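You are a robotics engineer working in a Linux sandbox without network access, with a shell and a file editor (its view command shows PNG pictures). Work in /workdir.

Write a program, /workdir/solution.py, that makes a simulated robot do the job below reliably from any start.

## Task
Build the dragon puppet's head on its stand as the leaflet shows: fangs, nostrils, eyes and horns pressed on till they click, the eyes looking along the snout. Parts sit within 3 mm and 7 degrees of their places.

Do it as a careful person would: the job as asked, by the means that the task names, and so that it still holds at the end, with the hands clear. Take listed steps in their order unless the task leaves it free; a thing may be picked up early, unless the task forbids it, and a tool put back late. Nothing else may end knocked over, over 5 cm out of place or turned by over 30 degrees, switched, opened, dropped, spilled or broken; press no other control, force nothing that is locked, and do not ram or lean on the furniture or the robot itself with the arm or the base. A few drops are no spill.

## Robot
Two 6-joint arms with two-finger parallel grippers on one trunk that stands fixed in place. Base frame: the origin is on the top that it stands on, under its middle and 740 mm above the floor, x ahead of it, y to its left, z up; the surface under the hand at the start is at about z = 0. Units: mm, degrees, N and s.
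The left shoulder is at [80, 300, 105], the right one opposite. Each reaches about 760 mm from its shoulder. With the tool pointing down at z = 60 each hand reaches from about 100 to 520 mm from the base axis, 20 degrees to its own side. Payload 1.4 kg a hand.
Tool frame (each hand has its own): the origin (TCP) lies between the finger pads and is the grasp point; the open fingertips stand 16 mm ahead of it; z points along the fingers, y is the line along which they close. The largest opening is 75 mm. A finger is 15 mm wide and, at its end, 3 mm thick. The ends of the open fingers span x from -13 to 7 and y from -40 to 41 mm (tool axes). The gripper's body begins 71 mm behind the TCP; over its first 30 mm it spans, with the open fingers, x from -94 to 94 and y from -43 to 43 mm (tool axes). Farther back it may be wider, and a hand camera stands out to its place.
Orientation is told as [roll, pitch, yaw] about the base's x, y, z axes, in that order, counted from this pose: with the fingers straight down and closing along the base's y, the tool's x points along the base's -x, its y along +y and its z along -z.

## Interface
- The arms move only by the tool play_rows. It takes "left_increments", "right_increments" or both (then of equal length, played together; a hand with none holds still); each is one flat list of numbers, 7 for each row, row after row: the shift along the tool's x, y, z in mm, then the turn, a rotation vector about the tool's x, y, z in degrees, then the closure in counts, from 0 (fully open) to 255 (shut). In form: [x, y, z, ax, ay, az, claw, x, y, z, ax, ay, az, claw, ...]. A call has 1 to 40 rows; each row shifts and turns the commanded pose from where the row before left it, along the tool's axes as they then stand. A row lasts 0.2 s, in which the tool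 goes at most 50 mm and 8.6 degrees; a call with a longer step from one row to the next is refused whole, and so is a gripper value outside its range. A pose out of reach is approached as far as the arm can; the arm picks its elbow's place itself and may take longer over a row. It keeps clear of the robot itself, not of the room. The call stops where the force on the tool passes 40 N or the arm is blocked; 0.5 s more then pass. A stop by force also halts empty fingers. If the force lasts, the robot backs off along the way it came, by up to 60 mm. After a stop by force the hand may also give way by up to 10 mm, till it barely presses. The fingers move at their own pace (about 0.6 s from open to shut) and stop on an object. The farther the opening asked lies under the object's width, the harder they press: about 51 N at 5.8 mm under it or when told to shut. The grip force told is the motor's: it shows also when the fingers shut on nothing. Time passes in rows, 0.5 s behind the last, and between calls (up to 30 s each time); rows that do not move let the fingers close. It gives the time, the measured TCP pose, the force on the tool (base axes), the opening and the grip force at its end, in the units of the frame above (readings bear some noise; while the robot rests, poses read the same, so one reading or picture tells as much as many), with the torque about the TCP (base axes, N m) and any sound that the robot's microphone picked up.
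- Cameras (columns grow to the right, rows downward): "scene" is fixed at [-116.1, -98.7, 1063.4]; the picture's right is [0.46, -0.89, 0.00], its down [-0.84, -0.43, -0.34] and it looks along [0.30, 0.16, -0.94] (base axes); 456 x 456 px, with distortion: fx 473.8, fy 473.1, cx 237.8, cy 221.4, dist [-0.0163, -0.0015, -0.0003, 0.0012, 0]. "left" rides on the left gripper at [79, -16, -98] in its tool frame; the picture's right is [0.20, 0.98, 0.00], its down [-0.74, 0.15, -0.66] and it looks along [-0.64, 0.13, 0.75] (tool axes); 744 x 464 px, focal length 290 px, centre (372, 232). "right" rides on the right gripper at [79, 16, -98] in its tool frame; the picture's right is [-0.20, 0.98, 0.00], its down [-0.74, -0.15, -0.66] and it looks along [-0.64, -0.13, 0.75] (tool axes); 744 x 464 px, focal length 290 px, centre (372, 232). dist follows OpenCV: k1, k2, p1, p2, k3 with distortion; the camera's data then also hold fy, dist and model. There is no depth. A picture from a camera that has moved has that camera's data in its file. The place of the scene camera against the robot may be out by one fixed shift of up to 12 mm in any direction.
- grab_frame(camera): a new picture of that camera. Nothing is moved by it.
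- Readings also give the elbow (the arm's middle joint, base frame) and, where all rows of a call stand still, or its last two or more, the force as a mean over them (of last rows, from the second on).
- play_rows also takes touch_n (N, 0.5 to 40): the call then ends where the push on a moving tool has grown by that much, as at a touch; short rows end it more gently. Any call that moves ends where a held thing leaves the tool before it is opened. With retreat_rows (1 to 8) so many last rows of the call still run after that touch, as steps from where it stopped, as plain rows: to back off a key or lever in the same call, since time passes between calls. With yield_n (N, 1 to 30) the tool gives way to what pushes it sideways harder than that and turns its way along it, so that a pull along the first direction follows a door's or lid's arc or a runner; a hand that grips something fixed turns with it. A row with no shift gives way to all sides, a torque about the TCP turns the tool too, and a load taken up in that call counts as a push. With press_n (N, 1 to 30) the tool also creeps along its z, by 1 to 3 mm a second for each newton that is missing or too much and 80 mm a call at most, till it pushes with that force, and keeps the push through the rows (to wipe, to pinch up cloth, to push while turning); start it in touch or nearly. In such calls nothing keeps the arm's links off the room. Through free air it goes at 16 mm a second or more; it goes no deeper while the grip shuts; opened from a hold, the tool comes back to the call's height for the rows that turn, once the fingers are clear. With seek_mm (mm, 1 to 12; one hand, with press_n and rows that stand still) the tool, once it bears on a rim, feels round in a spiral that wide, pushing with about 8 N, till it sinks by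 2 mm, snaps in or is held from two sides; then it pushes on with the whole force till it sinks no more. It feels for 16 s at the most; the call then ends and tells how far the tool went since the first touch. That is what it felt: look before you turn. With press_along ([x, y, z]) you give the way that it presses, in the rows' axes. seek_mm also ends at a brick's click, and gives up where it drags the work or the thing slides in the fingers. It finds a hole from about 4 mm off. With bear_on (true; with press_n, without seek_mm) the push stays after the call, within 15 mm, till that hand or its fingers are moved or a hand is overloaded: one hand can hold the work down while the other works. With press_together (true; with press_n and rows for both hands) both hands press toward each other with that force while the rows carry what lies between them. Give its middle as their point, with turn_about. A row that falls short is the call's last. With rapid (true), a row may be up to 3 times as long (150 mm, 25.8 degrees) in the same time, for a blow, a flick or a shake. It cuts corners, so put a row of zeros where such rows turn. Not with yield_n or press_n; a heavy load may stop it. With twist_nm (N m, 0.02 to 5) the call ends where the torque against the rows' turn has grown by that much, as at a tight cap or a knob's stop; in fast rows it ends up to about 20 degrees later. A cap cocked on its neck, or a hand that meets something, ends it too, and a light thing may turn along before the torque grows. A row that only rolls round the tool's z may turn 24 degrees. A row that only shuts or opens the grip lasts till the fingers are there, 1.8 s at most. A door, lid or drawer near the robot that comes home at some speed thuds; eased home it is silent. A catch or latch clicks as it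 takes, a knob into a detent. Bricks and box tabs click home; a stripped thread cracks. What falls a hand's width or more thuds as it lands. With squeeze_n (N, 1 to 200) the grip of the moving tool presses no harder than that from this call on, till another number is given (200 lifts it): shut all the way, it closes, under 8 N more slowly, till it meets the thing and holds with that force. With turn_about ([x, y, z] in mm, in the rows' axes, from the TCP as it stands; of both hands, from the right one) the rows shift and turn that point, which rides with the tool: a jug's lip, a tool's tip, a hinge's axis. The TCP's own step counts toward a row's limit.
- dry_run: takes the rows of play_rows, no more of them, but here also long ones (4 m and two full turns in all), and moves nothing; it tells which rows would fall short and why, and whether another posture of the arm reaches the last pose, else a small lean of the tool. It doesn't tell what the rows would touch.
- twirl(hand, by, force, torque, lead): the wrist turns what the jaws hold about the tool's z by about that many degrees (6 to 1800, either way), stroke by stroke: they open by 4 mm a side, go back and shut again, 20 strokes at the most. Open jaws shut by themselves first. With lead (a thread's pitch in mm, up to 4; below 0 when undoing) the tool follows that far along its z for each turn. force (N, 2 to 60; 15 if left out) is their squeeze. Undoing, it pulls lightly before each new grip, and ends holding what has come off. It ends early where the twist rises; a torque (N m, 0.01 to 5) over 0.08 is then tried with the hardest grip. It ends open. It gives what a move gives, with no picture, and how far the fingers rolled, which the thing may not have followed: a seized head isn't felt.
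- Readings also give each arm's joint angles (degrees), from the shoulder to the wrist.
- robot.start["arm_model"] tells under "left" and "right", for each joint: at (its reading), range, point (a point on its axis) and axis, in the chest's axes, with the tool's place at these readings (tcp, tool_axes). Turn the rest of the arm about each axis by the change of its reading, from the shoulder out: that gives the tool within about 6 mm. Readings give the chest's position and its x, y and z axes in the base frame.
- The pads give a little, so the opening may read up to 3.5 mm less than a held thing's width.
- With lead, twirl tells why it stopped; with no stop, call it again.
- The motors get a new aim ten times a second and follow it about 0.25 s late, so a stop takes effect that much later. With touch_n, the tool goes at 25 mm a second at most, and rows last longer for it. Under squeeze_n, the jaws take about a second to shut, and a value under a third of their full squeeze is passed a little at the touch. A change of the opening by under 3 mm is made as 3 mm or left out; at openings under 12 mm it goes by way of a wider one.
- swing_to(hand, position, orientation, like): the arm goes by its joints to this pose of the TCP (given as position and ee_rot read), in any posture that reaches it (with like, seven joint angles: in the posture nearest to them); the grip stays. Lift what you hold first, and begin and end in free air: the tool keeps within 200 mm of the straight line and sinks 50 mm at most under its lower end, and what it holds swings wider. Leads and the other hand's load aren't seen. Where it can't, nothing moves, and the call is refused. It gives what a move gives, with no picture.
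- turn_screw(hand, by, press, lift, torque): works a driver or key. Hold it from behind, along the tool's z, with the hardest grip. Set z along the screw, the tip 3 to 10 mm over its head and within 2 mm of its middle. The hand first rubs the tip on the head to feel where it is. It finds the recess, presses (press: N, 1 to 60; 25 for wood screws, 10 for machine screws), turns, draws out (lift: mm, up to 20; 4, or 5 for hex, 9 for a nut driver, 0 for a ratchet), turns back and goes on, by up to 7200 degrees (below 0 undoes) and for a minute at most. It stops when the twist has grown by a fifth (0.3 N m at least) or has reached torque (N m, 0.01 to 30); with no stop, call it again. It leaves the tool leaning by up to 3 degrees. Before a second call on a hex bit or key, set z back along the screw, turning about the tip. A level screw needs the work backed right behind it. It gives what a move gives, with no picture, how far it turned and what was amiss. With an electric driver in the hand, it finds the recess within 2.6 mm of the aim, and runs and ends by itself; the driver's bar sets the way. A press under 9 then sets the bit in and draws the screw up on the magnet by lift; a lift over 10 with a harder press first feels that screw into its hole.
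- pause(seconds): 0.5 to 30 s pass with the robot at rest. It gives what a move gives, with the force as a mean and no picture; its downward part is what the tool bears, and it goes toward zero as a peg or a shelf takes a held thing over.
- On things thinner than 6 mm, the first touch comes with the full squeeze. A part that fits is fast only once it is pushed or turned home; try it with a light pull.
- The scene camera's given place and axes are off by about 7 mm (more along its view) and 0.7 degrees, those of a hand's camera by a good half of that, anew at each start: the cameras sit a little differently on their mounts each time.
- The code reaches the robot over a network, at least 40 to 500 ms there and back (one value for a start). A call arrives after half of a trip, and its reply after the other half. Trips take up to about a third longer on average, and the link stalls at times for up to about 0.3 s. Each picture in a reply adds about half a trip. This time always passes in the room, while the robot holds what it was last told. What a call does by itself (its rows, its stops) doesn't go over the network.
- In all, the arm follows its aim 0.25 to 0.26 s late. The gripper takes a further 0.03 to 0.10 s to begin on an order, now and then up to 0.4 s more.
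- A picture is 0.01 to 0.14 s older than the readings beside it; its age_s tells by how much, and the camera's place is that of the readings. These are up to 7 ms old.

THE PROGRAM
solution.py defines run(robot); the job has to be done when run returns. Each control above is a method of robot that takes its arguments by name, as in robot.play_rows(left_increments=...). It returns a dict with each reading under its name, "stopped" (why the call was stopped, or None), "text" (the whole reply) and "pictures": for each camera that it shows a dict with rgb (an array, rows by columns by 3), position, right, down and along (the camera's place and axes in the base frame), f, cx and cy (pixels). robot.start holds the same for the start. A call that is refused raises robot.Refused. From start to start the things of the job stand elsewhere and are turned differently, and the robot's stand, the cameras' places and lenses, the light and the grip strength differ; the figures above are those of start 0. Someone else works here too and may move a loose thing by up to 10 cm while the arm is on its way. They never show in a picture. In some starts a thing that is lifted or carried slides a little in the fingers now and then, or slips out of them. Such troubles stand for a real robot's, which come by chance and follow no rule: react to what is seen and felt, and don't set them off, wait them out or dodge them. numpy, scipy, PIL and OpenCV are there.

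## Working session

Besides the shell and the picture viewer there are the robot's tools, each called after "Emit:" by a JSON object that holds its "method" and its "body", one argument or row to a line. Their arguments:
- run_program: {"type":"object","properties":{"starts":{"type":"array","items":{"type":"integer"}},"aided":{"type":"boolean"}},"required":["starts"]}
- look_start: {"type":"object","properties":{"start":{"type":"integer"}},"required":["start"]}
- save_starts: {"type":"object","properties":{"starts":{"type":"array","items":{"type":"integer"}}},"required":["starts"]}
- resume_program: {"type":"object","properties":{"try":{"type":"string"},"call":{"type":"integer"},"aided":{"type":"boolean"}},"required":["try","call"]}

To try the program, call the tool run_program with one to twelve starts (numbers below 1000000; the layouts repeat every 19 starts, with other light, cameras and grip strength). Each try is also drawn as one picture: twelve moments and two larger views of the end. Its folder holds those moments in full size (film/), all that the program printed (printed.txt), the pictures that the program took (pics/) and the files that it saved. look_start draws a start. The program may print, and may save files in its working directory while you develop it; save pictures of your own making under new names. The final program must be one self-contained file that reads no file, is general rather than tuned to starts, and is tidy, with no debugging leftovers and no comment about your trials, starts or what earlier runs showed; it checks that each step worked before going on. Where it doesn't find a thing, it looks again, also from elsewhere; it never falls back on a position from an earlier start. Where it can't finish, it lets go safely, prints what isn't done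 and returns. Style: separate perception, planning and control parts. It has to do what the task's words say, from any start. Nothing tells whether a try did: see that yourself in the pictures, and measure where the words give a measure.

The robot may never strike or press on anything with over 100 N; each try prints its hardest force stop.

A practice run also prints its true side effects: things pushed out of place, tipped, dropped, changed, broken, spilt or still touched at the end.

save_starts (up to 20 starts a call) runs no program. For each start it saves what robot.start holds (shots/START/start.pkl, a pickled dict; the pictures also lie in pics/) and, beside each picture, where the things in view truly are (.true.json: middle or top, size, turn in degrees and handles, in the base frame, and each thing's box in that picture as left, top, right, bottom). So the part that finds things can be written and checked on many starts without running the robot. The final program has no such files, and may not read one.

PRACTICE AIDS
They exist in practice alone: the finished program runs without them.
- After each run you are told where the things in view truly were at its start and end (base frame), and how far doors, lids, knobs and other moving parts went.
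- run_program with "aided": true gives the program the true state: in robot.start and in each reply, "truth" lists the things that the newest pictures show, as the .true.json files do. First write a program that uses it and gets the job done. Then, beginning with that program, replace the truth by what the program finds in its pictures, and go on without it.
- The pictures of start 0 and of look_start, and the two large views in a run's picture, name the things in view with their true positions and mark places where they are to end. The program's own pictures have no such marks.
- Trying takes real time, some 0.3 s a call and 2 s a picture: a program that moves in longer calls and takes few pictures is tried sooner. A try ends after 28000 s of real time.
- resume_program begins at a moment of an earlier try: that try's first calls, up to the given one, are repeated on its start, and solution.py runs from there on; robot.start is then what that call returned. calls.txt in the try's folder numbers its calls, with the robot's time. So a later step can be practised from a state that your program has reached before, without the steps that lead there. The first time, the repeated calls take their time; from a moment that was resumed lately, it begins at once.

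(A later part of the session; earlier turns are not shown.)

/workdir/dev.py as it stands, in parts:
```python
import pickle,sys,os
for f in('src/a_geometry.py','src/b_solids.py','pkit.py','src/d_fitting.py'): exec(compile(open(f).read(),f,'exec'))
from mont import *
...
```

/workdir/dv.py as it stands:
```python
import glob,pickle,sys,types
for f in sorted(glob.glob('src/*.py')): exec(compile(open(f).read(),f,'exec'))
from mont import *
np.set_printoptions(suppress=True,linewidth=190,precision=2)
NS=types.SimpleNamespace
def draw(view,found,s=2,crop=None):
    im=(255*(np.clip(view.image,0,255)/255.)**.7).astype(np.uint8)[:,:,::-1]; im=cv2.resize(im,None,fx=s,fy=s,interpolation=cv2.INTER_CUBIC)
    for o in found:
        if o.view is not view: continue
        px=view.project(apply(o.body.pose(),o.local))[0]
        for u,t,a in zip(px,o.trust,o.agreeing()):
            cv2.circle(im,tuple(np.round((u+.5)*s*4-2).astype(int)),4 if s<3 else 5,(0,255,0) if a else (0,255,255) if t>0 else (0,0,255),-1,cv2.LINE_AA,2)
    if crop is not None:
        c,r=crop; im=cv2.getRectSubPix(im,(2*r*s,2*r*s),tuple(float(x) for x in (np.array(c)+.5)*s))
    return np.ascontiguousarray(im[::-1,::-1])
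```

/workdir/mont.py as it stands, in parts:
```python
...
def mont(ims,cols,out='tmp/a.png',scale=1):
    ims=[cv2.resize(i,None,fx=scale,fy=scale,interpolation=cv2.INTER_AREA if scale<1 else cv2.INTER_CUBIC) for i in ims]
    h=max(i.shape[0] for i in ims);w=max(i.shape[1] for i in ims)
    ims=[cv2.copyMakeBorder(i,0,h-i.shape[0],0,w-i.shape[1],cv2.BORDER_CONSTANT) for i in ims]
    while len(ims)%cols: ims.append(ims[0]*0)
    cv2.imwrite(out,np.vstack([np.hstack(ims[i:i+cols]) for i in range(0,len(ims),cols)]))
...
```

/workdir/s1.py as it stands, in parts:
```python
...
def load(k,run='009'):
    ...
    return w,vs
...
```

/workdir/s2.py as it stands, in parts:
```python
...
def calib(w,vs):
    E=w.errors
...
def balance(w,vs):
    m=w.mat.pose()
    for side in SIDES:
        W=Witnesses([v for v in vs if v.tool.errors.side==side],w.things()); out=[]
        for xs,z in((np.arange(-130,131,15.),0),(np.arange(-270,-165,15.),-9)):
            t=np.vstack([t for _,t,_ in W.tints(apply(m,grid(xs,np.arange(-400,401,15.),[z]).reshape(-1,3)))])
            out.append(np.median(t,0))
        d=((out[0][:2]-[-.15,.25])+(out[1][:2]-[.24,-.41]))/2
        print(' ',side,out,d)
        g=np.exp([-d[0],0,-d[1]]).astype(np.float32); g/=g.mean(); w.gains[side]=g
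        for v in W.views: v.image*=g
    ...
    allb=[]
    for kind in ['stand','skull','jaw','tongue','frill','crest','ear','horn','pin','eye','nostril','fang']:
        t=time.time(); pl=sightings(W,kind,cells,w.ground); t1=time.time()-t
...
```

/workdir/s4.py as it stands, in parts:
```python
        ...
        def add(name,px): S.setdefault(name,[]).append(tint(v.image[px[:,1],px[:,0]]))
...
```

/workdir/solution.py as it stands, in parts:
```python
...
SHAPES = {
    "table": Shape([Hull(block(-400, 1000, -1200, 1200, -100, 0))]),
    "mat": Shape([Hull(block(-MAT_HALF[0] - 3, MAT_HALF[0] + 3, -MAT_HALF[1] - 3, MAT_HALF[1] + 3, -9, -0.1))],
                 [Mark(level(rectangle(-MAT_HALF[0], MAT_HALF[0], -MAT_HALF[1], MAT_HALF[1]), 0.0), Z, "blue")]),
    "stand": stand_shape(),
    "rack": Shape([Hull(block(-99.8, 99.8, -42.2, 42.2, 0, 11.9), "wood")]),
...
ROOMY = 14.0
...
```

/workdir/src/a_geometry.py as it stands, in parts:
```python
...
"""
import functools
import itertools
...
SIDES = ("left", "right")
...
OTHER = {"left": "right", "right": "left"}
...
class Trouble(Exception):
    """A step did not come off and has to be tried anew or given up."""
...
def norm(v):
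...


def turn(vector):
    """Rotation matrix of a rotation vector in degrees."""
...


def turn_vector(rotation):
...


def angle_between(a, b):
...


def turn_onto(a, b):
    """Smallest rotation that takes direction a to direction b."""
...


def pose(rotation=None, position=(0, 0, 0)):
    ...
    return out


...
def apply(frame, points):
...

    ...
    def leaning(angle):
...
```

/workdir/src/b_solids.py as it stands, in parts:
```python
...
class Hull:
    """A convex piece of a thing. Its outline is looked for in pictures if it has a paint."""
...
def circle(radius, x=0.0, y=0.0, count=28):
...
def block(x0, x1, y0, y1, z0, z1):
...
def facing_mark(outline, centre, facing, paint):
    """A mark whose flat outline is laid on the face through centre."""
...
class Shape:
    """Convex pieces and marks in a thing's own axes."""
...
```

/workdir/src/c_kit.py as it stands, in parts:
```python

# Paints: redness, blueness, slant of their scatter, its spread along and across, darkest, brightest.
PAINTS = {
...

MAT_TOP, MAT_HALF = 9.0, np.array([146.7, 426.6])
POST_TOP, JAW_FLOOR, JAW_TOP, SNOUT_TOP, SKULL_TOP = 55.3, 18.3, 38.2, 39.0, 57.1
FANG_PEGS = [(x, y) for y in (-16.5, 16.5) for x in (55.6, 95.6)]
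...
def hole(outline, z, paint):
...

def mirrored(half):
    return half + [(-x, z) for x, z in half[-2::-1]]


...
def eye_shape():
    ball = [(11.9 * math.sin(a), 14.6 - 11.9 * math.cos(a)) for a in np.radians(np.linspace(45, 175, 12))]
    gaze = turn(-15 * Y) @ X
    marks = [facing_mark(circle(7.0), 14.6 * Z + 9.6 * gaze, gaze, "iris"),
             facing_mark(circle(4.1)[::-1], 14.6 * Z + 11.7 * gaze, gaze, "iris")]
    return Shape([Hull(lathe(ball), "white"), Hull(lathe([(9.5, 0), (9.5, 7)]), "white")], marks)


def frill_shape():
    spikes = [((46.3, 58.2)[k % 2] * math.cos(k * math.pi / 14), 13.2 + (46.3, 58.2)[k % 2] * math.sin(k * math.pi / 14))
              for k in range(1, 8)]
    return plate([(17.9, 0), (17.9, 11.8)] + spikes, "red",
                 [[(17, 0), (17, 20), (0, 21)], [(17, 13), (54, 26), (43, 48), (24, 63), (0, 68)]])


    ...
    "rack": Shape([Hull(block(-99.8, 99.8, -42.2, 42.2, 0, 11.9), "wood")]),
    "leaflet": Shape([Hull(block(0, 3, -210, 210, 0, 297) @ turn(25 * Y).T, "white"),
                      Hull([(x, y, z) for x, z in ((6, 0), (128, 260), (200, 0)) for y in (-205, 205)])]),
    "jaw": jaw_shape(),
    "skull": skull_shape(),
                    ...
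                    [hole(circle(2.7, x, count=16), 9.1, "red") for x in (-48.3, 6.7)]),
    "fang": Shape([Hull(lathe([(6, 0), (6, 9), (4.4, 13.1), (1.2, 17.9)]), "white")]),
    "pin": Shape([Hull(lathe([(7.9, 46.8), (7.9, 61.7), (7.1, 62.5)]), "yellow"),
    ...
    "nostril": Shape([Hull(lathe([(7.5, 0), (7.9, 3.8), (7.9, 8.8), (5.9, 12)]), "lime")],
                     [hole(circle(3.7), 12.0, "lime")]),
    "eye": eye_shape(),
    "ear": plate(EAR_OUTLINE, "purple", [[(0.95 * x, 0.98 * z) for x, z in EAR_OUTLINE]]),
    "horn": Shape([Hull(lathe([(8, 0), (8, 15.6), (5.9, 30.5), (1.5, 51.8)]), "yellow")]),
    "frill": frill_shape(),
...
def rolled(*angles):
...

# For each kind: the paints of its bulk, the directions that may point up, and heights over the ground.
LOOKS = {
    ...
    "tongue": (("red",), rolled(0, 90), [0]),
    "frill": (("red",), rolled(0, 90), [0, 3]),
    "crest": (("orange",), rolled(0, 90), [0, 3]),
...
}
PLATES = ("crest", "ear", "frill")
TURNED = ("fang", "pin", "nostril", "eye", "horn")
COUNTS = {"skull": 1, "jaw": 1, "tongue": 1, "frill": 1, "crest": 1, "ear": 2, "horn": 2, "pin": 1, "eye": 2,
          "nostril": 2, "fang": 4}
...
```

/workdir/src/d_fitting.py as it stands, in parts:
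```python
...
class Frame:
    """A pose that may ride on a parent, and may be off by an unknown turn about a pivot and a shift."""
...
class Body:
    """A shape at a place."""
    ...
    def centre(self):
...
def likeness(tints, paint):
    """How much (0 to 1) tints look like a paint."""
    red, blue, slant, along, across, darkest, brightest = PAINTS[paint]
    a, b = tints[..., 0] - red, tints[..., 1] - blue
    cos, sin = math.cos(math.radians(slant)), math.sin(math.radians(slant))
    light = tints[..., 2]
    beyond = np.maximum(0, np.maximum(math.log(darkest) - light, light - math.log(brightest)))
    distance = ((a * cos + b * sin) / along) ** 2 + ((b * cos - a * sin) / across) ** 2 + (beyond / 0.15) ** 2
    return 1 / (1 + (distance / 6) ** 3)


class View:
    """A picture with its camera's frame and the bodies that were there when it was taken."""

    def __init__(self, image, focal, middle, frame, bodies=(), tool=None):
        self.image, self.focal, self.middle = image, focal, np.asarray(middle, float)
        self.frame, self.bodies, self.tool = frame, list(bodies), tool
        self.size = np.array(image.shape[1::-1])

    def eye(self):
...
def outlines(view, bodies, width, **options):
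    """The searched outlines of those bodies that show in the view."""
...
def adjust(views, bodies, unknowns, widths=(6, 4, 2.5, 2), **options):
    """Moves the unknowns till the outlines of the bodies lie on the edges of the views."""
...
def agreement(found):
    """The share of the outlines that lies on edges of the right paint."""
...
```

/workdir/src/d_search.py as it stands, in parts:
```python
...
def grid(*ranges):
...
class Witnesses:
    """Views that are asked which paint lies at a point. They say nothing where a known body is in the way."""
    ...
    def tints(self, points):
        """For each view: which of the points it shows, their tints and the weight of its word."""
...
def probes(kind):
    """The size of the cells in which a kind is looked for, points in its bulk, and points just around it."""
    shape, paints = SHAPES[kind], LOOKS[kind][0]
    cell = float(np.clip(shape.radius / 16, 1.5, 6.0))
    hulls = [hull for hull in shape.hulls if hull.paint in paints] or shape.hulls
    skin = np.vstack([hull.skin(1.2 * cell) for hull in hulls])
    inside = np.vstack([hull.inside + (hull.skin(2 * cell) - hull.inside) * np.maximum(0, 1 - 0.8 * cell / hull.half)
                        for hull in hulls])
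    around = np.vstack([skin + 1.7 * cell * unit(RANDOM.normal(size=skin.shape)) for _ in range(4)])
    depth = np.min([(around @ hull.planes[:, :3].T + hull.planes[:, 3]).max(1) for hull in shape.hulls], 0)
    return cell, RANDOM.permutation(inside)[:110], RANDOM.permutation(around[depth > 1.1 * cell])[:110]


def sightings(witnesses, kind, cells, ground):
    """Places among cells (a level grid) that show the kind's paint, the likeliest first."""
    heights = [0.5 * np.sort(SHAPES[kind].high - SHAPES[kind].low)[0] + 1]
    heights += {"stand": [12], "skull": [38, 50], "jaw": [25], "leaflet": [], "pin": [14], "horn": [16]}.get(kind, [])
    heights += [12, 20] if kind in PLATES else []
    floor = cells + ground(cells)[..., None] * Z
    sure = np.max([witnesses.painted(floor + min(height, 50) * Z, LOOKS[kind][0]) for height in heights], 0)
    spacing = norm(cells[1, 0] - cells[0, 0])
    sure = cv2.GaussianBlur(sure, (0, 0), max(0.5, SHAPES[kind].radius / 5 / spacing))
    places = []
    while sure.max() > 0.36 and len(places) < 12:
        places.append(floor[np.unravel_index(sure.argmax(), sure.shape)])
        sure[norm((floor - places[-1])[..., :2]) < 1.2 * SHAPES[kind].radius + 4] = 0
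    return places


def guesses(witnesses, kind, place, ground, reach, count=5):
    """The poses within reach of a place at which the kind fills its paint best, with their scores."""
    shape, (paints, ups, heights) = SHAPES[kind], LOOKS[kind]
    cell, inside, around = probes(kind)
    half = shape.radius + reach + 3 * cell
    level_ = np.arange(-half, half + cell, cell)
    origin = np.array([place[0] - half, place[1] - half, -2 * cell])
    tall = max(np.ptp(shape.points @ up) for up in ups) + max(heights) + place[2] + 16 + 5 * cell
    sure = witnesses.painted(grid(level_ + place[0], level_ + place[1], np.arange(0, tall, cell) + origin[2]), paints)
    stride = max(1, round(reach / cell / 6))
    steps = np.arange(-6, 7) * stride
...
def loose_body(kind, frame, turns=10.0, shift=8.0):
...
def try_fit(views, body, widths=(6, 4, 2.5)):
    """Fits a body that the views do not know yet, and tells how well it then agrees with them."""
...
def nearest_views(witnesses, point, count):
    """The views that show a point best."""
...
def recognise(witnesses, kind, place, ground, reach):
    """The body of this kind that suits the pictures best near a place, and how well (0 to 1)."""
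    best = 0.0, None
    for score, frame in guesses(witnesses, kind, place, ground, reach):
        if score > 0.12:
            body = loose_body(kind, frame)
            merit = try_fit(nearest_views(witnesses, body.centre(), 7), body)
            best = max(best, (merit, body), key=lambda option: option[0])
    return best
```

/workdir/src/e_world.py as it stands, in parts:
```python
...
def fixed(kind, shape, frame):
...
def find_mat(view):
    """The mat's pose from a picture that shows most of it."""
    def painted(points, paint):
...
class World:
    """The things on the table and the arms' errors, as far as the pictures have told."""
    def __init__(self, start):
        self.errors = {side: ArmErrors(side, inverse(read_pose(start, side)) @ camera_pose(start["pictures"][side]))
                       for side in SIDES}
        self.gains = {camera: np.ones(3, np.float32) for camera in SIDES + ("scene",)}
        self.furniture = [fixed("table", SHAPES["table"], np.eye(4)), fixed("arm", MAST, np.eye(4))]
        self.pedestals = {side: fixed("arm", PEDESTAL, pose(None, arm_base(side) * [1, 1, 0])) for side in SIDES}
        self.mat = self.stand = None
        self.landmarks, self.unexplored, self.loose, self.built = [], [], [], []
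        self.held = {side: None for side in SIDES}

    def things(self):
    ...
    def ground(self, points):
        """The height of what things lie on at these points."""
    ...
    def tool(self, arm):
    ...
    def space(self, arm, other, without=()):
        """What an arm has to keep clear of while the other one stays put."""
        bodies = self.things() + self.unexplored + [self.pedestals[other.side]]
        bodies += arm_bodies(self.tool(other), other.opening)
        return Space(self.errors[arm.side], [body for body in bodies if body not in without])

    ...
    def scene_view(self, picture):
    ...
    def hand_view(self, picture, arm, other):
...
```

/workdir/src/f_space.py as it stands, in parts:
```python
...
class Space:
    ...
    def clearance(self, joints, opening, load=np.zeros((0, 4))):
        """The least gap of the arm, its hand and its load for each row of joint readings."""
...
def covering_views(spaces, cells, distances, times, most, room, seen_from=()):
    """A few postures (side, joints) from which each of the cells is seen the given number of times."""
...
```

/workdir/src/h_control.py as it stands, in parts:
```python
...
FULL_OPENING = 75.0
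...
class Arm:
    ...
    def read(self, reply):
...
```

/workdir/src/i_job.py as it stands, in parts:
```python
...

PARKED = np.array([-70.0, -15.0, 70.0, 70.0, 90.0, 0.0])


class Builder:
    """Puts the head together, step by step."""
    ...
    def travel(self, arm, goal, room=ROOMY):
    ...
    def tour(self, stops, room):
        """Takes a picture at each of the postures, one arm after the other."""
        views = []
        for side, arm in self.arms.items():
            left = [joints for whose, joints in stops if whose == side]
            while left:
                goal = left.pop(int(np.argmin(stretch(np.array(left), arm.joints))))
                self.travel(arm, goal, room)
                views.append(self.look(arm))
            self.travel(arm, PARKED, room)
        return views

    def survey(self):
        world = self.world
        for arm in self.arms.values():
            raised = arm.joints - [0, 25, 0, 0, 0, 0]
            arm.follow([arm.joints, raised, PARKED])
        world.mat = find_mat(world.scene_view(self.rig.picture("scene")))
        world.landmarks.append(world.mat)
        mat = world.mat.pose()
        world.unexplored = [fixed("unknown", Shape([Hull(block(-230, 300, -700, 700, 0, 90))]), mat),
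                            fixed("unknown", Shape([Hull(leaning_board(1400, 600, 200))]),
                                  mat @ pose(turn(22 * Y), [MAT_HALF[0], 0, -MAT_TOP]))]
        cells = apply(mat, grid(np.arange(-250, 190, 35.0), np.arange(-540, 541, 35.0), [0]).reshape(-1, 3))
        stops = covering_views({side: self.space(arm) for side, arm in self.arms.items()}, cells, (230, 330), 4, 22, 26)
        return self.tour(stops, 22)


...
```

View /workdir/tmp/a.png

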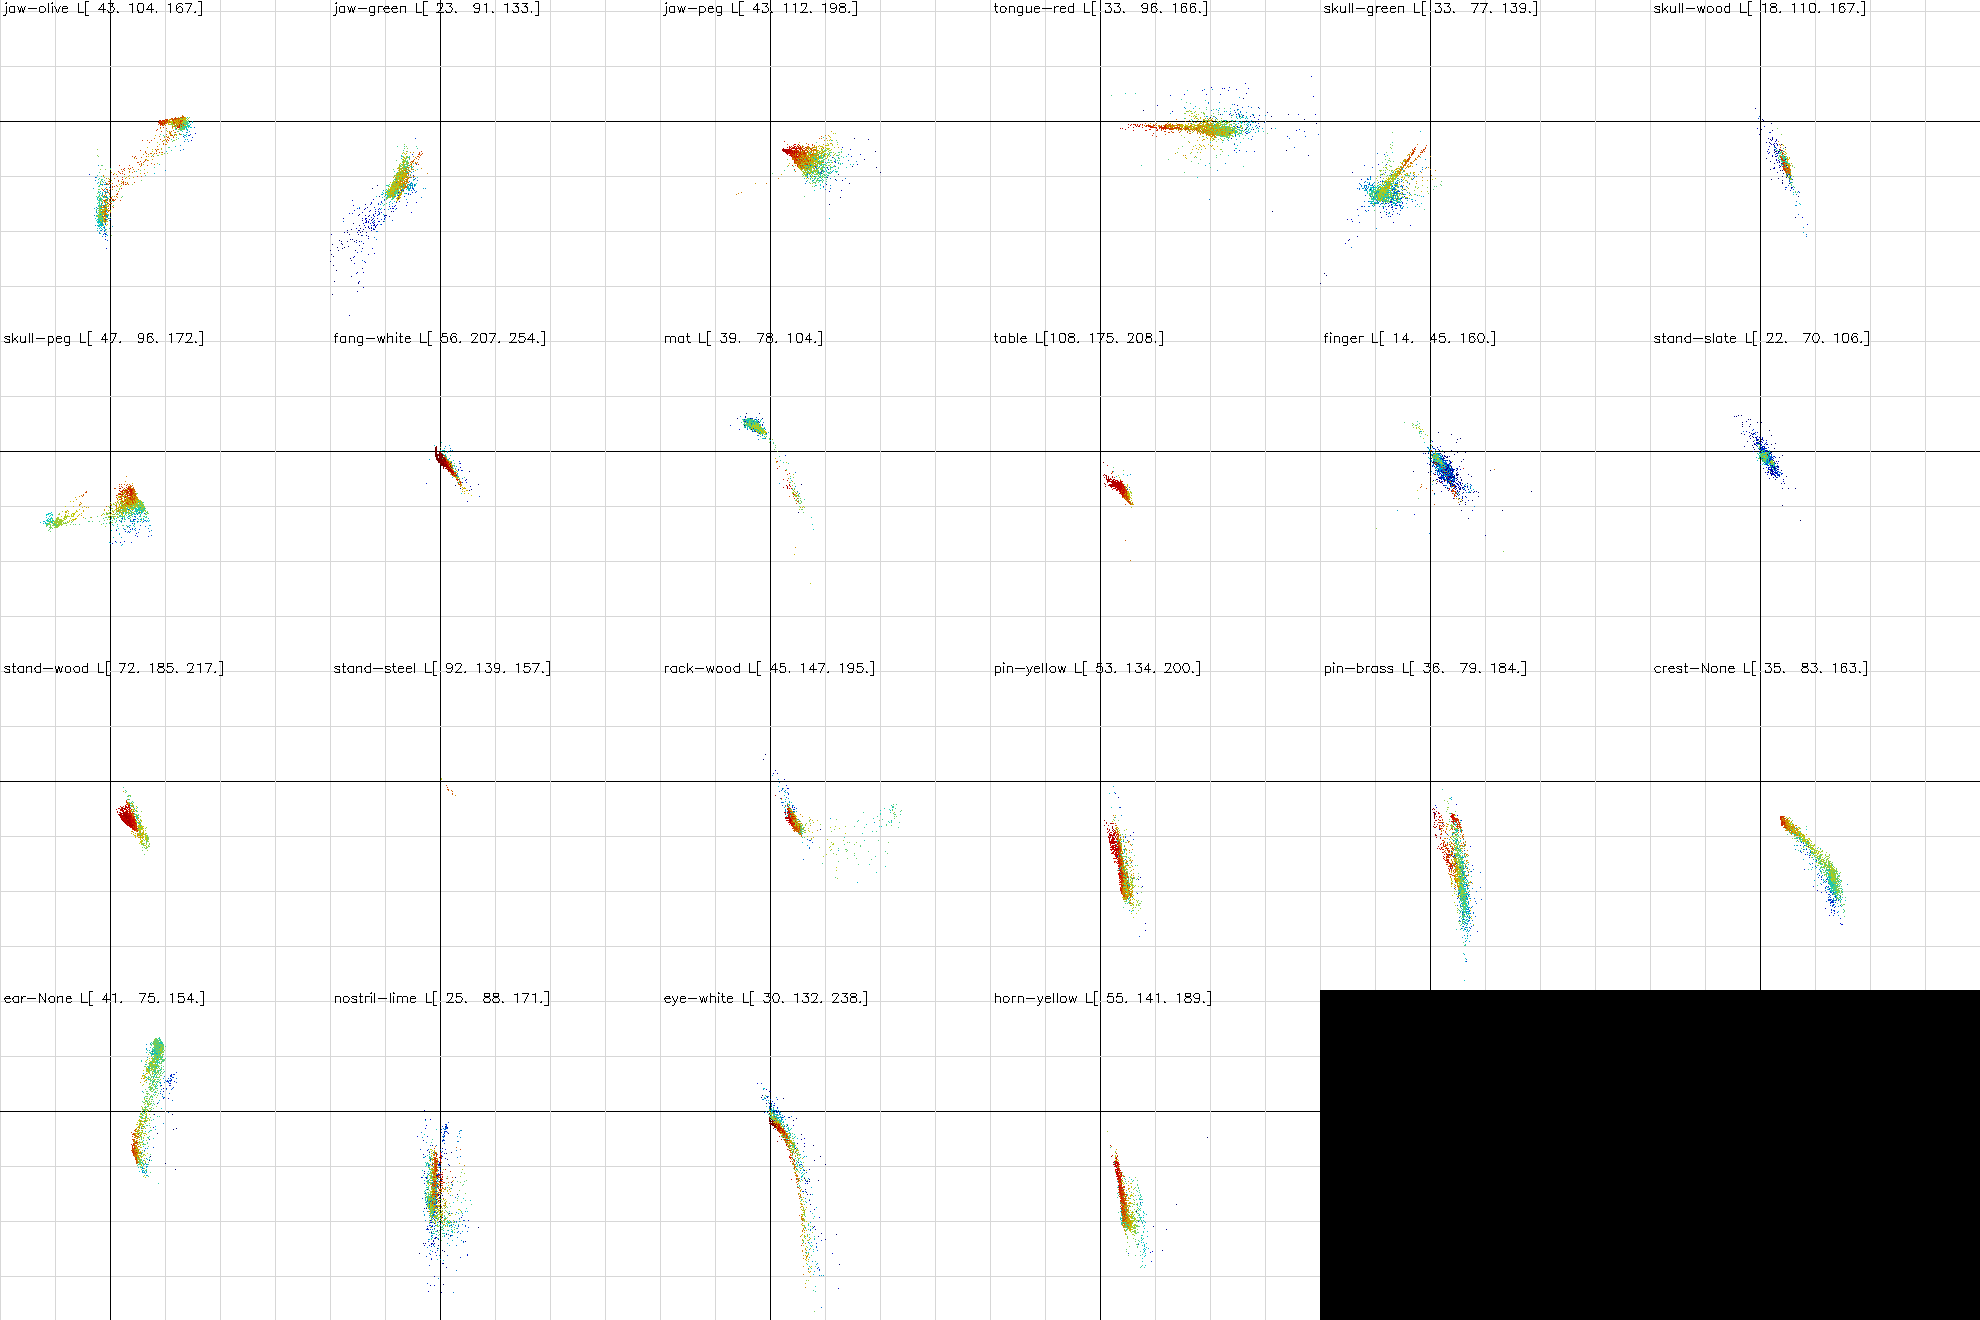

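```bash
cd /workdir && python3 - <<'E'
s=open('src/c_kit.py').read()
a=s.index('# Paints:'); b=s.index('MAT_TOP, MAT_HALF')
s=s[:a]+'''# Paints: a line of tints (redness, blueness) from end to end, its width, the darkest and the brightest.
PAINTS = {
    "black": ((0.02, -0.02), (0.25, -0.33), 0.13, 4, 90),
    "blue": ((-0.22, 0.29), (-0.08, 0.17), 0.10, 12, 160),
    "brass": ((0.25, -0.68), (0.32, -1.50), 0.13, 12, 255),
    "green": ((-0.24, -0.35), (-0.55, -0.80), 0.16, 12, 255),
    "iris": ((0.26, -0.70), (0.35, -1.80), 0.15, 25, 255),
    "lime": ((-0.06, -0.50), (-0.05, -1.30), 0.13, 20, 255),
    "olive": ((-0.07, -0.52), (-0.07, -1.10), 0.11, 20, 255),
    "orange": ((0.56, -0.70), (0.72, -1.20), 0.15, 20, 255),
    "peg": ((0.18, -0.30), (0.32, -0.55), 0.17, 30, 255),
    "pink": ((0.45, 0.00), (0.70, -0.03), 0.11, 30, 255),
    "purple": ((0.34, 0.15), (0.46, 0.66), 0.16, 15, 255),
    "red": ((0.80, -0.06), (1.40, -0.07), 0.18, 15, 255),
    "scarlet": ((0.80, -0.42), (1.30, -0.22), 0.22, 15, 255),
    "slate": ((-0.01, 0.04), (0.12, -0.15), 0.08, 15, 130),
    "steel": ((0.00, 0.00), (0.12, -0.15), 0.09, 40, 255),
    "white": ((-0.02, 0.02), (0.10, -0.15), 0.08, 55, 255),
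    "wood": ((0.16, -0.29), (0.31, -0.54), 0.09, 25, 255),
    "yellow": ((0.17, -0.68), (0.30, -1.30), 0.13, 20, 255),
}

'''+s[b:]
s=s.replace('spikes, "red",','spikes, "scarlet",').replace('"frill": (("red",)','"frill": (("scarlet",)')
open('src/c_kit.py','w').write(s)
s=open('src/d_fitting.py').read()
a=s.index('    red, blue, slant'); b=s.index('class View')
s=s[:a]+'''    (red, blue), end, width, darkest, brightest = PAINTS[paint]
    a, b, light = tints[..., 0] - red, tints[..., 1] - blue, tints[..., 2]
    da, db = end[0] - red, end[1] - blue
    share = np.clip((a * da + b * db) / (da * da + db * db), 0, 1)
    beyond = np.maximum(0, np.maximum(math.log(darkest) - light, light - math.log(brightest + 4)))
    distance = ((a - share * da) ** 2 + (b - share * db) ** 2) / width ** 2 + (beyond / 0.3) ** 2
    return 1 / (1 + distance * distance * distance)


'''+s[b:]
open('src/d_fitting.py','w').write(s)
s=open('s2.py').read()
s=s.replace("print(' ',side,out,d)","").replace("[.24,-.41]","[.22,-.38]").replace("[-.15,.25]","[-.15,.23]")
s=s.replace("['stand','skull'","['leaflet','stand','rack','skull'")
open('s2.py','w').write(s)
E
python3 s2.py 5
```

```text
leaflet 2 0.1 3.8 | 0.22 [571. -41. 135.] up[0.1 0.  1. ]
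stand 12 0.1 1.6 | 0.01 [ 261. -444.   32.] up[ 0.  -0.1  1. ] | 0.01 [ 399. -445.   37.] up[ 0.1 -0.1  1. ]
rack 12 0.1 1.2 | 0.49 [ 623. -472.   -8.] up[-0. -0.  1.] | 0.33 [ 456. -469.   -0.] up[ 0.  -0.1  1. ] | 0.13 [ 198. -380.    8.] up[-0.1 -0.   1. ]
skull 3 0.1 2.6 | 0.17 [521. 313.  33.] up[ 0.1 -0.9  0.4] | 0.16 [524. 217.  30.] up[ 0.   1.  -0.2] | 0.12 [340. 265.  44.] up[-0.1 -0.1  1. ]
jaw 2 0.1 2.6 | 0.68 [343. 366.  28.] up[ 0. -0.  1.] | 0.18 [343. 442.  30.] up[0. 0. 1.]
tongue 1 0.0 0.9 | 0.86 [253. 420.  15.] up[-0.  0.  1.]
frill 1 0.1 0.5 | 0.54 [ 459. -202.   46.] up[-0.  0.  1.]
crest 1 0.1 0.5 | 0.66 [ 405. -151.   30.] up[ 0. -0.  1.]
ear 2 0.1 1.1 | 0.74 [ 405. -227.   36.] up[-0.  0.  1.] | 0.73 [ 404. -277.   36.] up[0. 0. 1.]
horn 3 0.1 1.8 | 0.69 [ 180. -210.   12.] up[ 0.9 -0.  -0.4] | 0.58 [ 136. -183.    7.] up[ 1.   0.2 -0.1] | 0.47 [284.  18.  16.] up[ 1.  -0.1 -0.1]
pin 1 0.1 0.8 | 0.75 [286.  14.  16.] up[ 1.  -0.1  0.1]
eye 12 0.1 2.2 | 0.36 [ 374. -268.   23.] up[-0. -0.  1.] | 0.10 [333.  65.  24.] up[ 1.  -0.1  0. ] | 0.09 [357.  53.  24.] up[ 1.  -0.1 -0.1] | 0.07 [345.  43.  22.] up[1.  0.2 0.1] | 0.01 [371.  84.  26.] up[ 1.   0.  -0.1]
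nostril 3 0.0 0.8 | 0.84 [ 254. -284.   14.] up[ 0.  0. -1.] | 0.84 [ 235. -245.   14.] up[-0.1 -0.1 -1. ]
fang 12 0.1 2.0 | 0.83 [288. 398.  16.] up[ 1. -0.  0.] | 0.72 [207. 327.  16.] up[ 1.  -0.1  0. ] | 0.26 [405. 157.  21.] up[0. 0. 1.] | 0.19 [407. 127.  19.] up[ 0.8  0.1 -0.5] | 0.10 [362.  53.  21.] up[ 1.  -0.   0.1] | 0.07 [363.  86.  21.] up[ 1. -0. -0.] | 0.03 [379.  86.  11.] up[ 1. -0.  0.]
```

```bash
cd /workdir && cat > s6.py <<'E'
from s4 import *
w,vs=load(5); calib(w,vs); balance(w,vs); m=w.mat.pose(); off=m[:3,3]-[350,95,9]
W=Witnesses(vs,w.furniture[:1]+[w.mat])
c=np.array([515,319,34])+off
R=turn(-89*Z)@turn_onto(turn(106*X)@Z,Z)
best=(0,None)
for yaw in(-89,91):
  for r in(106,-106):
    R=turn(yaw*Z)@turn_onto(turn(r*X)@Z,Z); b=loose_body('skull',pose(R,c-R@SHAPES['skull'].centre)); q=try_fit(vs,b,(12,8,5,3)); print(yaw,r,q,b.centre()-off,b.pose()[2,:3]); best=max(best,(q,b),key=lambda o:o[0])
b=best[1]
L=loose_body('leaflet',pose(None,np.array([530,114,0])+off),2,20); print(try_fit(vs,L,(20,12,8,5,3)),L.pose()[:3,3]-off,turn_vector(L.pose()))
W.add(b);W.add(L)
f=[o for v in vs for o in outlines(v,[b,L],3)]
mont([draw(vs[i],f,1) for i in(1,2,4,5,6,8,10,17,19)],3,scale=.85)
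E
python3 s6.py
```

```text
-89 106 0.48176328637256205 [516.67 317.75  33.31] [-0.01 -0.96 -0.27]
-89 -106 0.1395385253205151 [517.03 317.25  32.92] [0.   0.97 0.25]
91 106 0.08892292113845265 [515.86 323.39  33.28] [ 0.05 -0.99 -0.11]
91 -106 0.12997825265152393 [518.91 318.38  32.61] [ 0.1   0.93 -0.36]
0.5757528142713272 [533.77  94.14   5.69] [-0.02  4.64 -0.5 ]
```

View /workdir/tmp/a.png

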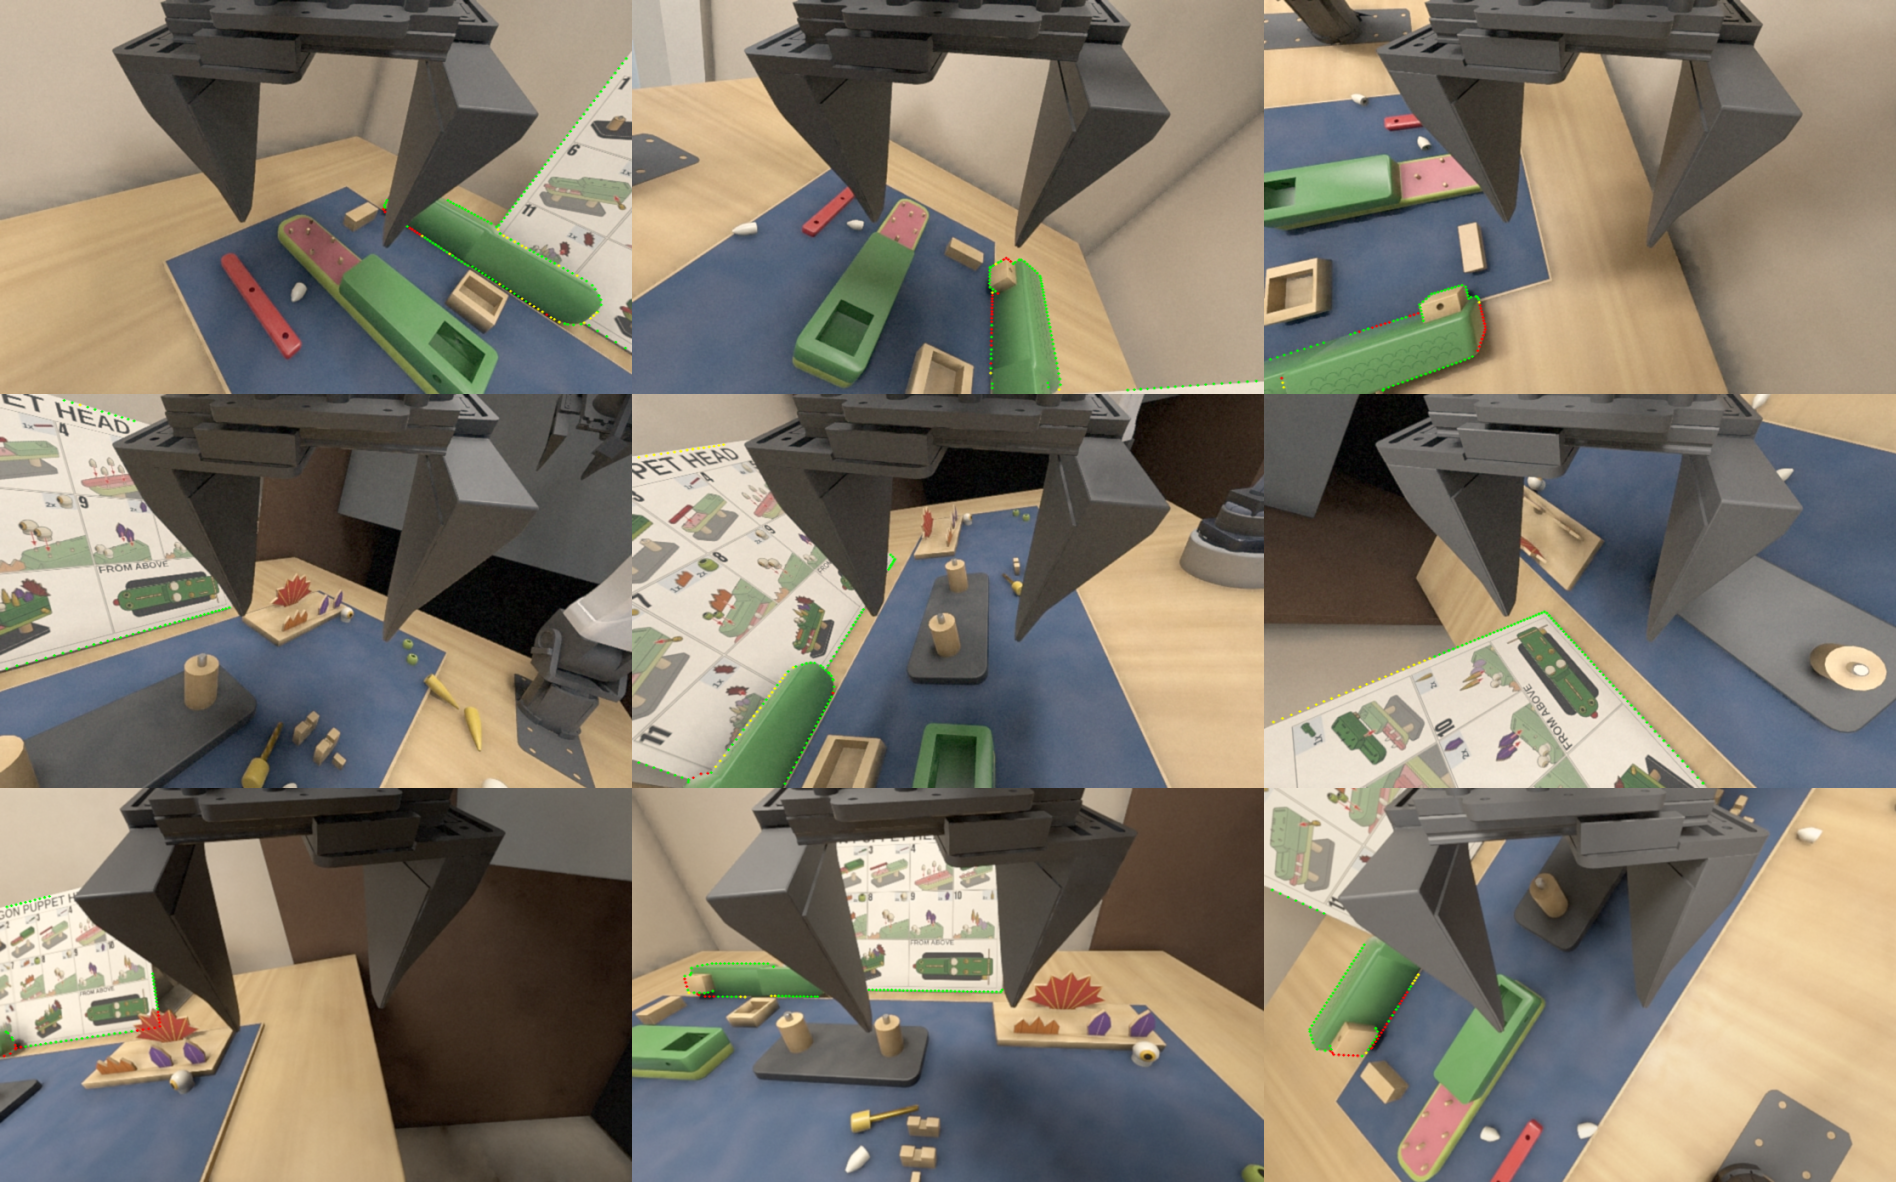

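```bash
cd /workdir && python3 - <<'E'
s=open('src/c_kit.py').read()
s=s.replace('''    "leaflet": Shape([Hull(block(0, 3, -210, 210, 0, 297) @ turn(25 * Y).T, "white"),
                      Hull([(x, y, z) for x, z in ((6, 0), (128, 260), (200, 0)) for y in (-205, 205)])]),
''','''    "leaflet": Shape([Hull(block(0, 3, -210, 210, 2, 299) @ turn(30 * Y).T, "white")]),
''')
s=s.replace('''[hole(circle(3.7), 12.0, "lime")]),''','''[hole(circle(3.7), 12.0, "lime"), bore("lime")]),''')
s=s.replace('''(1.2, 17.9)]), "white")]),''','''(1.2, 17.9)]), "white")], [bore("white")]),''')
s=s.replace('''(1.5, 51.8)]), "yellow")]),''','''(1.5, 51.8)]), "yellow")], [bore("yellow")]),''')
s=s.replace('''def mirrored(''','''def bore(paint):
    return facing_mark(circle(2.7, count=16)[::-1], [0, 0, 0], -Z, paint)


def mirrored(''')
s=s.replace('''-15 * Y) @ X
    marks = [''','''-15 * Y) @ X
    marks = [bore("white"), ''')
a=s.index('# For each kind: the paints'); b=s.index('PLATES =')
s=s[:a]+'''# How a kind is looked for: the paints of its bulk, its own directions that may point up, the heights
# over the ground at which it may lie, and heights at which its paint then shows.
Looks = collections.namedtuple("Looks", "paints ups lifts levels")
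LOOKS = {
    "leaflet": Looks(("white",), [Z], [0], [130]),
    "stand": Looks(("slate",), [Z], [0], [10]),
    "rack": Looks(("wood",), [Z], [0], [8]),
    "skull": Looks(("green",), rolled(*range(0, 360, 18)) + leaning(-5), [0, 8], [20, 35]),
    "jaw": Looks(("green", "olive", "pink"), rolled(0, 20, -20, 90, -90, 180), [0, 7], [10, 25]),
    "tongue": Looks(("red",), rolled(0, 90), [0], [5, 12]),
    "frill": Looks(("scarlet",), rolled(0, 90), [0, 3], [2, 30]),
    "crest": Looks(("orange",), rolled(0, 90), [0, 3], [2, 20]),
    "ear": Looks(("purple",), rolled(0, 90), [0, 3], [2, 25]),
    "pin": Looks(("yellow", "brass"), leaning(83, 90, 180), [0, 6], [8, 14]),
    "horn": Looks(("yellow",), leaning(0, 90, 98), [0], [7, 14]),
    "eye": Looks(("white", "iris"), leaning(0, 70, 100, 135, 180), [0], [13]),
    "nostril": Looks(("lime",), leaning(0, 90, 180), [0], [6]),
    "fang": Looks(("white",), leaning(0, 90, 112), [0], [6]),
}
'''+s[b:]
s=s.replace('"horn": 2, "pin": 1,','"pin": 1, "horn": 2,')
s=s.replace('MAT_TOP, MAT_HALF = 9.0, np.array([146.7, 426.6])','''MAT_TOP, MAT_HALF = 9.0, np.array([146.7, 426.6])
TABLE_BEYOND = (-300.0, 420.0, -645.0, 590.0)''')
open('src/c_kit.py','w').write(s)
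s=open('src/a_geometry.py').read().replace('import functools','import collections\nimport functools'); open('src/a_geometry.py','w').write(s)

s=open('src/d_search.py').read()
a=s.index('    heights = [0.5 * np.sort'); b=s.index('    spacing = norm(cells[1, 0]')
s=s[:a]+'''    floor = cells + ground(cells)[..., None] * Z
    sure = np.max([witnesses.painted(floor + height * Z, LOOKS[kind].paints) for height in LOOKS[kind].levels], 0)
'''+s[b:]
s=s.replace('LOOKS[kind][0]','LOOKS[kind].paints').replace('np.clip(shape.radius / 16, 1.5, 6.0)','np.clip(shape.radius / 20, 1.5, 14.0)')
s=s.replace('shape, (paints, ups, heights) = SHAPES[kind], LOOKS[kind]','shape, (paints, ups, heights, _) = SHAPES[kind], LOOKS[kind]')
s=s.replace('''            merit = try_fit(nearest_views(witnesses, body.centre(), 7), body)''','''            first = max(6.0, 2 * probes(kind)[0])
            merit = try_fit(nearest_views(witnesses, body.centre(), 7), body, np.geomspace(first, 2.5, 3 + (first > 8)))
            merit += 0.03 * (body.pose()[2, 2] > 0.9)''')
s+='''

def discover(witnesses, kind, count, cells, ground):
    """Up to count bodies of a kind among the cells; the witnesses know them afterwards."""
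    reach = 6 + 0.45 * SHAPES[kind].radius
    places = sightings(witnesses, kind, cells, ground)[:count + 3]
    options = sorted((recognise(witnesses, kind, place, ground, reach) for place in places), key=lambda o: -o[0])
    bodies = []
    for merit, body in options:
        if merit > 0.24 and len(bodies) < count and all(norm(body.centre() - b.centre()) > 10 for b in bodies):
            body.merit = merit
            bodies.append(body)
            witnesses.add(body)
    return bodies


def wooden_blocks(witnesses, cells):
    """Boxes round whatever wood stands on the cells (a level grid) and is not a known body."""
    heights = np.arange(3.0, 46.0, 3.0)
    wood = witnesses.painted(cells[:, :, None] + heights[:, None] * Z, ("wood",)) > 0.55
    tops = np.where(wood[..., :2].any(-1), 3.0 + 3.0 * wood.sum(-1), 0)
    count, labels = cv2.connectedComponents(cv2.dilate((tops > 0).astype(np.uint8), np.ones((3, 3), np.uint8)))
    boxes = []
    for label in range(1, count):
        inside = (labels == label) & (tops > 0)
        if inside.sum() > 3 and np.percentile(tops[inside], 75) > 7:
            centre, size, yaw = cv2.minAreaRect(cells[inside][:, :2].astype(np.float32))
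            x, y = np.array(size) / 2 + 2.5
            shape = Shape([Hull(block(-x, x, -y, y, 0, np.percentile(tops[inside], 75) + 2))])
            boxes.append(Body("block", shape, Frame(pose(turn(yaw * Z), [*centre, cells[0, 0, 2]]))))
    return boxes
'''
open('src/d_search.py','w').write(s)

s=open('src/e_world.py').read()
s+='''
    def cells(self, x0, x1, y0, y1, spacing):
        """A level grid over a part of the table, told from the mat's middle."""
        return apply(self.mat.pose(), grid(np.arange(x0, x1, spacing), np.arange(y0, y1, spacing), [0.0])[:, :, 0])

    def on_mat(self, spacing, border=0.0):
        x, y = MAT_HALF - border
        return self.cells(-x, x, -y, y, spacing)

    def on_table(self, spacing):
        return self.cells(TABLE_BEYOND[0], MAT_HALF[0] + 110, *TABLE_BEYOND[2:], spacing) * [1, 1, 0]

    def witnesses(self, views, without=()):
        for view in views:
            view.bodies = [body for body in self.things() + view.robot if body not in without]
        return Witnesses(views, [body for body in self.things() if body.kind in ("table", "mat", "rack", "wall")])

    def place_mat(self, picture):
        """Finds the mat. Till the hands' cameras have seen more, all round it counts as taken."""
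        self.mat = find_mat(self.scene_view(picture))
        self.landmarks = [self.mat]
        x0, x1, y0, y1 = TABLE_BEYOND
        walls = [block(x1, x1 + 200, y0, y1, -50, 1200), block(x0, x1, y1, y1 + 200, -50, 1200),
                 block(x0, x1, y0 - 200, y0, -50, 1200)]
        self.walls = [Body("wall", Shape([Hull(points) for points in walls]), self.mat.frame)]
        board = pose(turn(25 * Y), [MAT_HALF[0] + 10, 0, -MAT_TOP])
        self.unexplored = [fixed("unknown", Shape([Hull(block(x0 + 70, x1, y0, y1, 0, 90))]), self.mat.pose()),
                           fixed("unknown", Shape([Hull(block(0, 200, y0, y1, 0, 600))]), self.mat.pose() @ board)]

    def balance(self, views):
        """Takes out each camera's colour cast, going by the mat and the table."""
        for side in SIDES:
            witnesses = self.witnesses([view for view in views if view.tool.errors.side == side])
            bare = self.cells(-270, -165, -400, 400, 15) * [1, 1, 0]
            casts = [np.median(np.vstack([tints for _, tints, _ in witnesses.tints(cells.reshape(-1, 3))]), 0)[:2]
                     - np.mean(PAINTS[paint][:2], 0) for cells, paint in ((self.on_mat(15, 15), "blue"), (bare, "wood"))]
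            red, blue = np.mean(casts, 0)
            gains = np.exp([-red, 0, -blue]).astype(np.float32)
            self.gains[side] = self.gains[side] * gains / gains.mean()
            for view in witnesses.views:
                view.image *= gains / gains.mean()

    def calibrate(self, views, bodies, widths):
        """Fits the arms' errors and the bodies' places together."""
        fingers = [body for view in views for body in view.hand[:2]]
        unknowns = [unknown for errors in self.errors.values() for unknown in errors.unknowns]
        unknowns += [body.frame.error for body in bodies] + [view.tool.play for view in views]
        return agreement(adjust(views, bodies + fingers, unknowns, widths, most=160))

    def take_in(self, views):
        """Learns the arms' errors and what stands on the table from views all over it."""
        arms = self.errors.values()
        adjust(views, [body for view in views for body in view.hand[:2]], [e.seating for e in arms], (12, 6, 3))
        adjust(views, [self.mat], [u for e in arms for u in (e.offsets, e.footing)] + [self.mat.frame.error],
               (45, 30, 20, 12, 8, 5), most=120)
        self.balance(views)
        if self.calibrate(views, [self.mat], (4, 2.5)) < 0.3:
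            raise Trouble("the hands' pictures do not agree with the mat")
        self.landmarks, self.loose = [self.mat], []
        witnesses = self.witnesses(views)
        behind = self.cells(MAT_HALF[0], TABLE_BEYOND[1], -450, 450, 10) * [1, 1, 0]
        for kind, cells in (("leaflet", behind), ("stand", self.on_mat(8) * [1, 1, 0]), ("rack", self.on_mat(8) * [1, 1, 0])):
            self.landmarks += discover(witnesses, kind, 1, cells, self.ground)
        self.stand = next((body for body in self.landmarks if body.kind == "stand"), None)
        if self.stand is None:
            raise Trouble("the stand is not in sight")
        witnesses = self.witnesses(views)
        for kind, count in COUNTS.items():
            self.loose += discover(witnesses, kind, count, self.on_table(5), self.ground)
        sharp = [body for body in self.loose if body.merit > 0.45]
        self.calibrate(views, [self.mat, self.stand] + sharp, (3, 2))
        self.blocks = wooden_blocks(Witnesses(views, self.furniture[:1] + [self.mat]), self.on_mat(3, 5))
        self.unexplored = self.unexplored[1:] if all(body.kind != "leaflet" for body in self.landmarks) else []
'''
s=s.replace('self.landmarks, self.unexplored, self.loose, self.built = [], [], [], []','self.landmarks, self.walls, self.blocks, self.unexplored, self.loose, self.built = [], [], [], [], [], []')
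s=s.replace('bodies = self.things() + self.unexplored +','bodies = self.things() + self.walls + self.blocks + self.unexplored +')
s=s.replace('"rack", "wall")','"rack")')
open('src/e_world.py','w').write(s)

s=open('src/i_job.py').read()
a=s.index('    def survey'); b=s.index('def run')
s=s[:a]+'''    def park(self, arm, room=ROOMY):
        """Folds an arm up, turned as far outward as there is room for."""
        options = np.array([[-heading, -15.0, 70.0, 70.0, 90.0, 0.0] for heading in range(70, -1, -10)])
        self.travel(arm, options[np.argmax(self.space(arm).clearance(options, FULL_OPENING) > 30)], room)

    def survey(self):
        world = self.world
        world.place_mat(self.rig.robot.start["pictures"]["scene"])
        for arm in self.arms.values():
            self.park(arm, 22)
        cells = world.cells(-250, 190, -540, 541, 35).reshape(-1, 3)
        stops = covering_views({side: self.space(arm) for side, arm in self.arms.items()}, cells, (230, 330), 4, 22, 26)
        world.take_in(self.tour(stops, 22))


'''+s[b:]
s=s.replace('self.travel(arm, PARKED, room)','self.park(arm, room)').replace('PARKED = np.array([-70.0, -15.0, 70.0, 70.0, 90.0, 0.0])\n\n\n','')
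open('src/i_job.py','w').write(s)
E
cat > s1.py <<'E'
from dv import *
import json
def load(k):
    st,sc,sh=pickle.load(open(sorted(glob.glob(f'runs/*_start{k}/survey.pkl'))[-1],'rb'))
    w=World(st); w.place_mat(st['pictures']['scene'])
    vs=[w.hand_view(r['pictures'][s],NS(**a[s]),NS(**a[OTHER[s]])) for r,s,a in sh]
    return w,vs
def truths(k):
    out={}
    for f in glob.glob(f'shots/{k%19}/pics/*.true.json'):
        for t in json.load(open(f))['things']: out[tuple(t['centre'])]=(t['name'].split()[-1],t)
    return list(out.values())
if __name__=='__main__':
  for k in map(int,sys.argv[1:]):
    w,vs=load(k); t=time.time(); w.take_in(vs); m=w.mat.pose(); off=m[:3,3]-[350,95+100*round((m[1,3]-95)/100),9]
    T=truths(k); s=''
    for b in w.loose:
        c=[(norm(b.centre()-off-t_['centre']),t_) for n,t_ in T if n==b.kind]; d,tt=min(c,key=lambda o:o[0]) if c else (99,None)
        tilt=angle_between(b.pose()[:3,2],Z)
        s+=f" {b.kind[:3]}{b.merit*100:.0f}"+(f"[{(b.centre()-off).round()}]" if d>12 else f"(d{d:.0f})" if d>3.5 else '')+(f"(tilt {tilt:.0f}/{tt['tilt']})" if d<12 and abs(tilt-tt['tilt'])>7 and b.kind!='pin' else '')
    print(k,f'{time.time()-t:.0f}s',len(w.loose),[f'{b.kind[:2]}{b.merit:.2f}' for b in w.landmarks[1:]],s,'MISSING',[(kd,n-sum(b.kind==kd for b in w.loose)) for kd,n in COUNTS.items() if sum(b.kind==kd for b in w.loose)<n])
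    print('    blocks',*[f'{(b.pose()[:3,3]-m[:3,3])[:2].round()}{(b.shape.high-b.shape.low).round()}' for b in w.blocks])
    for v in vs: v.image=None
    pickle.dump(dict(off=off,err={s:[u.value for u in e.unknowns] for s,e in w.errors.items()},mat=m,land=[(b.kind,b.pose()) for b in w.landmarks[1:]],loose=[(b.kind,b.pose()) for b in w.loose],blocks=[(b.shape.points,b.pose()) for b in w.blocks]),open(f'tmp/w{k}.pkl','wb'))
E
python3 s1.py 5 1 & python3 s1.py 9 17; wait
```

```text
9 28s 12 ['st0.25', 'ra0.34']  sku45(d10)(tilt 113/0) jaw71(d5) ton79(d6) fri60(d6) ear92(d5) ear79(d7) pin70 hor83(d5) hor70[[ 297. -345.   12.]] nos77(d6) nos54(d4)(tilt 172/0) fan39[[536. 192.  13.]] MISSING [('crest', 1), ('eye', 2), ('fang', 3)]
    blocks [-100. -115.][31. 27. 26.] [ -72. -113.][32. 11. 26.] [  83. -374.][38. 89. 50.] [ 95. 179.][44. 61. 17.] [ 79. 348.][23. 20. 17.]
17 26s 12 ['st0.26', 'ra0.37']  sku55 jaw73 ton87 fri56 cre78 ear80 ear75 pin73 hor77[[ 369. -254.   17.]] hor59 nos74 nos47 MISSING [('eye', 2), ('fang', 4)]
    blocks [ -98. -114.][27. 32. 26.] [ -70. -116.][29. 11. 26.] [  88. -227.][77. 92. 47.] [ 80. 354.][36. 37. 29.] [ 94. 184.][47. 62. 35.] [ 135. -365.][53. 14. 50.]Traceback (most recent call last):
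  File "/workdir/s1.py", line 15, in <module>
    w,vs=load(k); t=time.time(); w.take_in(vs); m=w.mat.pose(); off=m[:3,3]-[350,95+100*round((m[1,3]-95)/100),9]
                                 ~~~~~~~~~^^^^
  File "src/e_world.py", line 178, in take_in
    raise Trouble("the stand is not in sight")
dv.Trouble: the stand is not in sight
```

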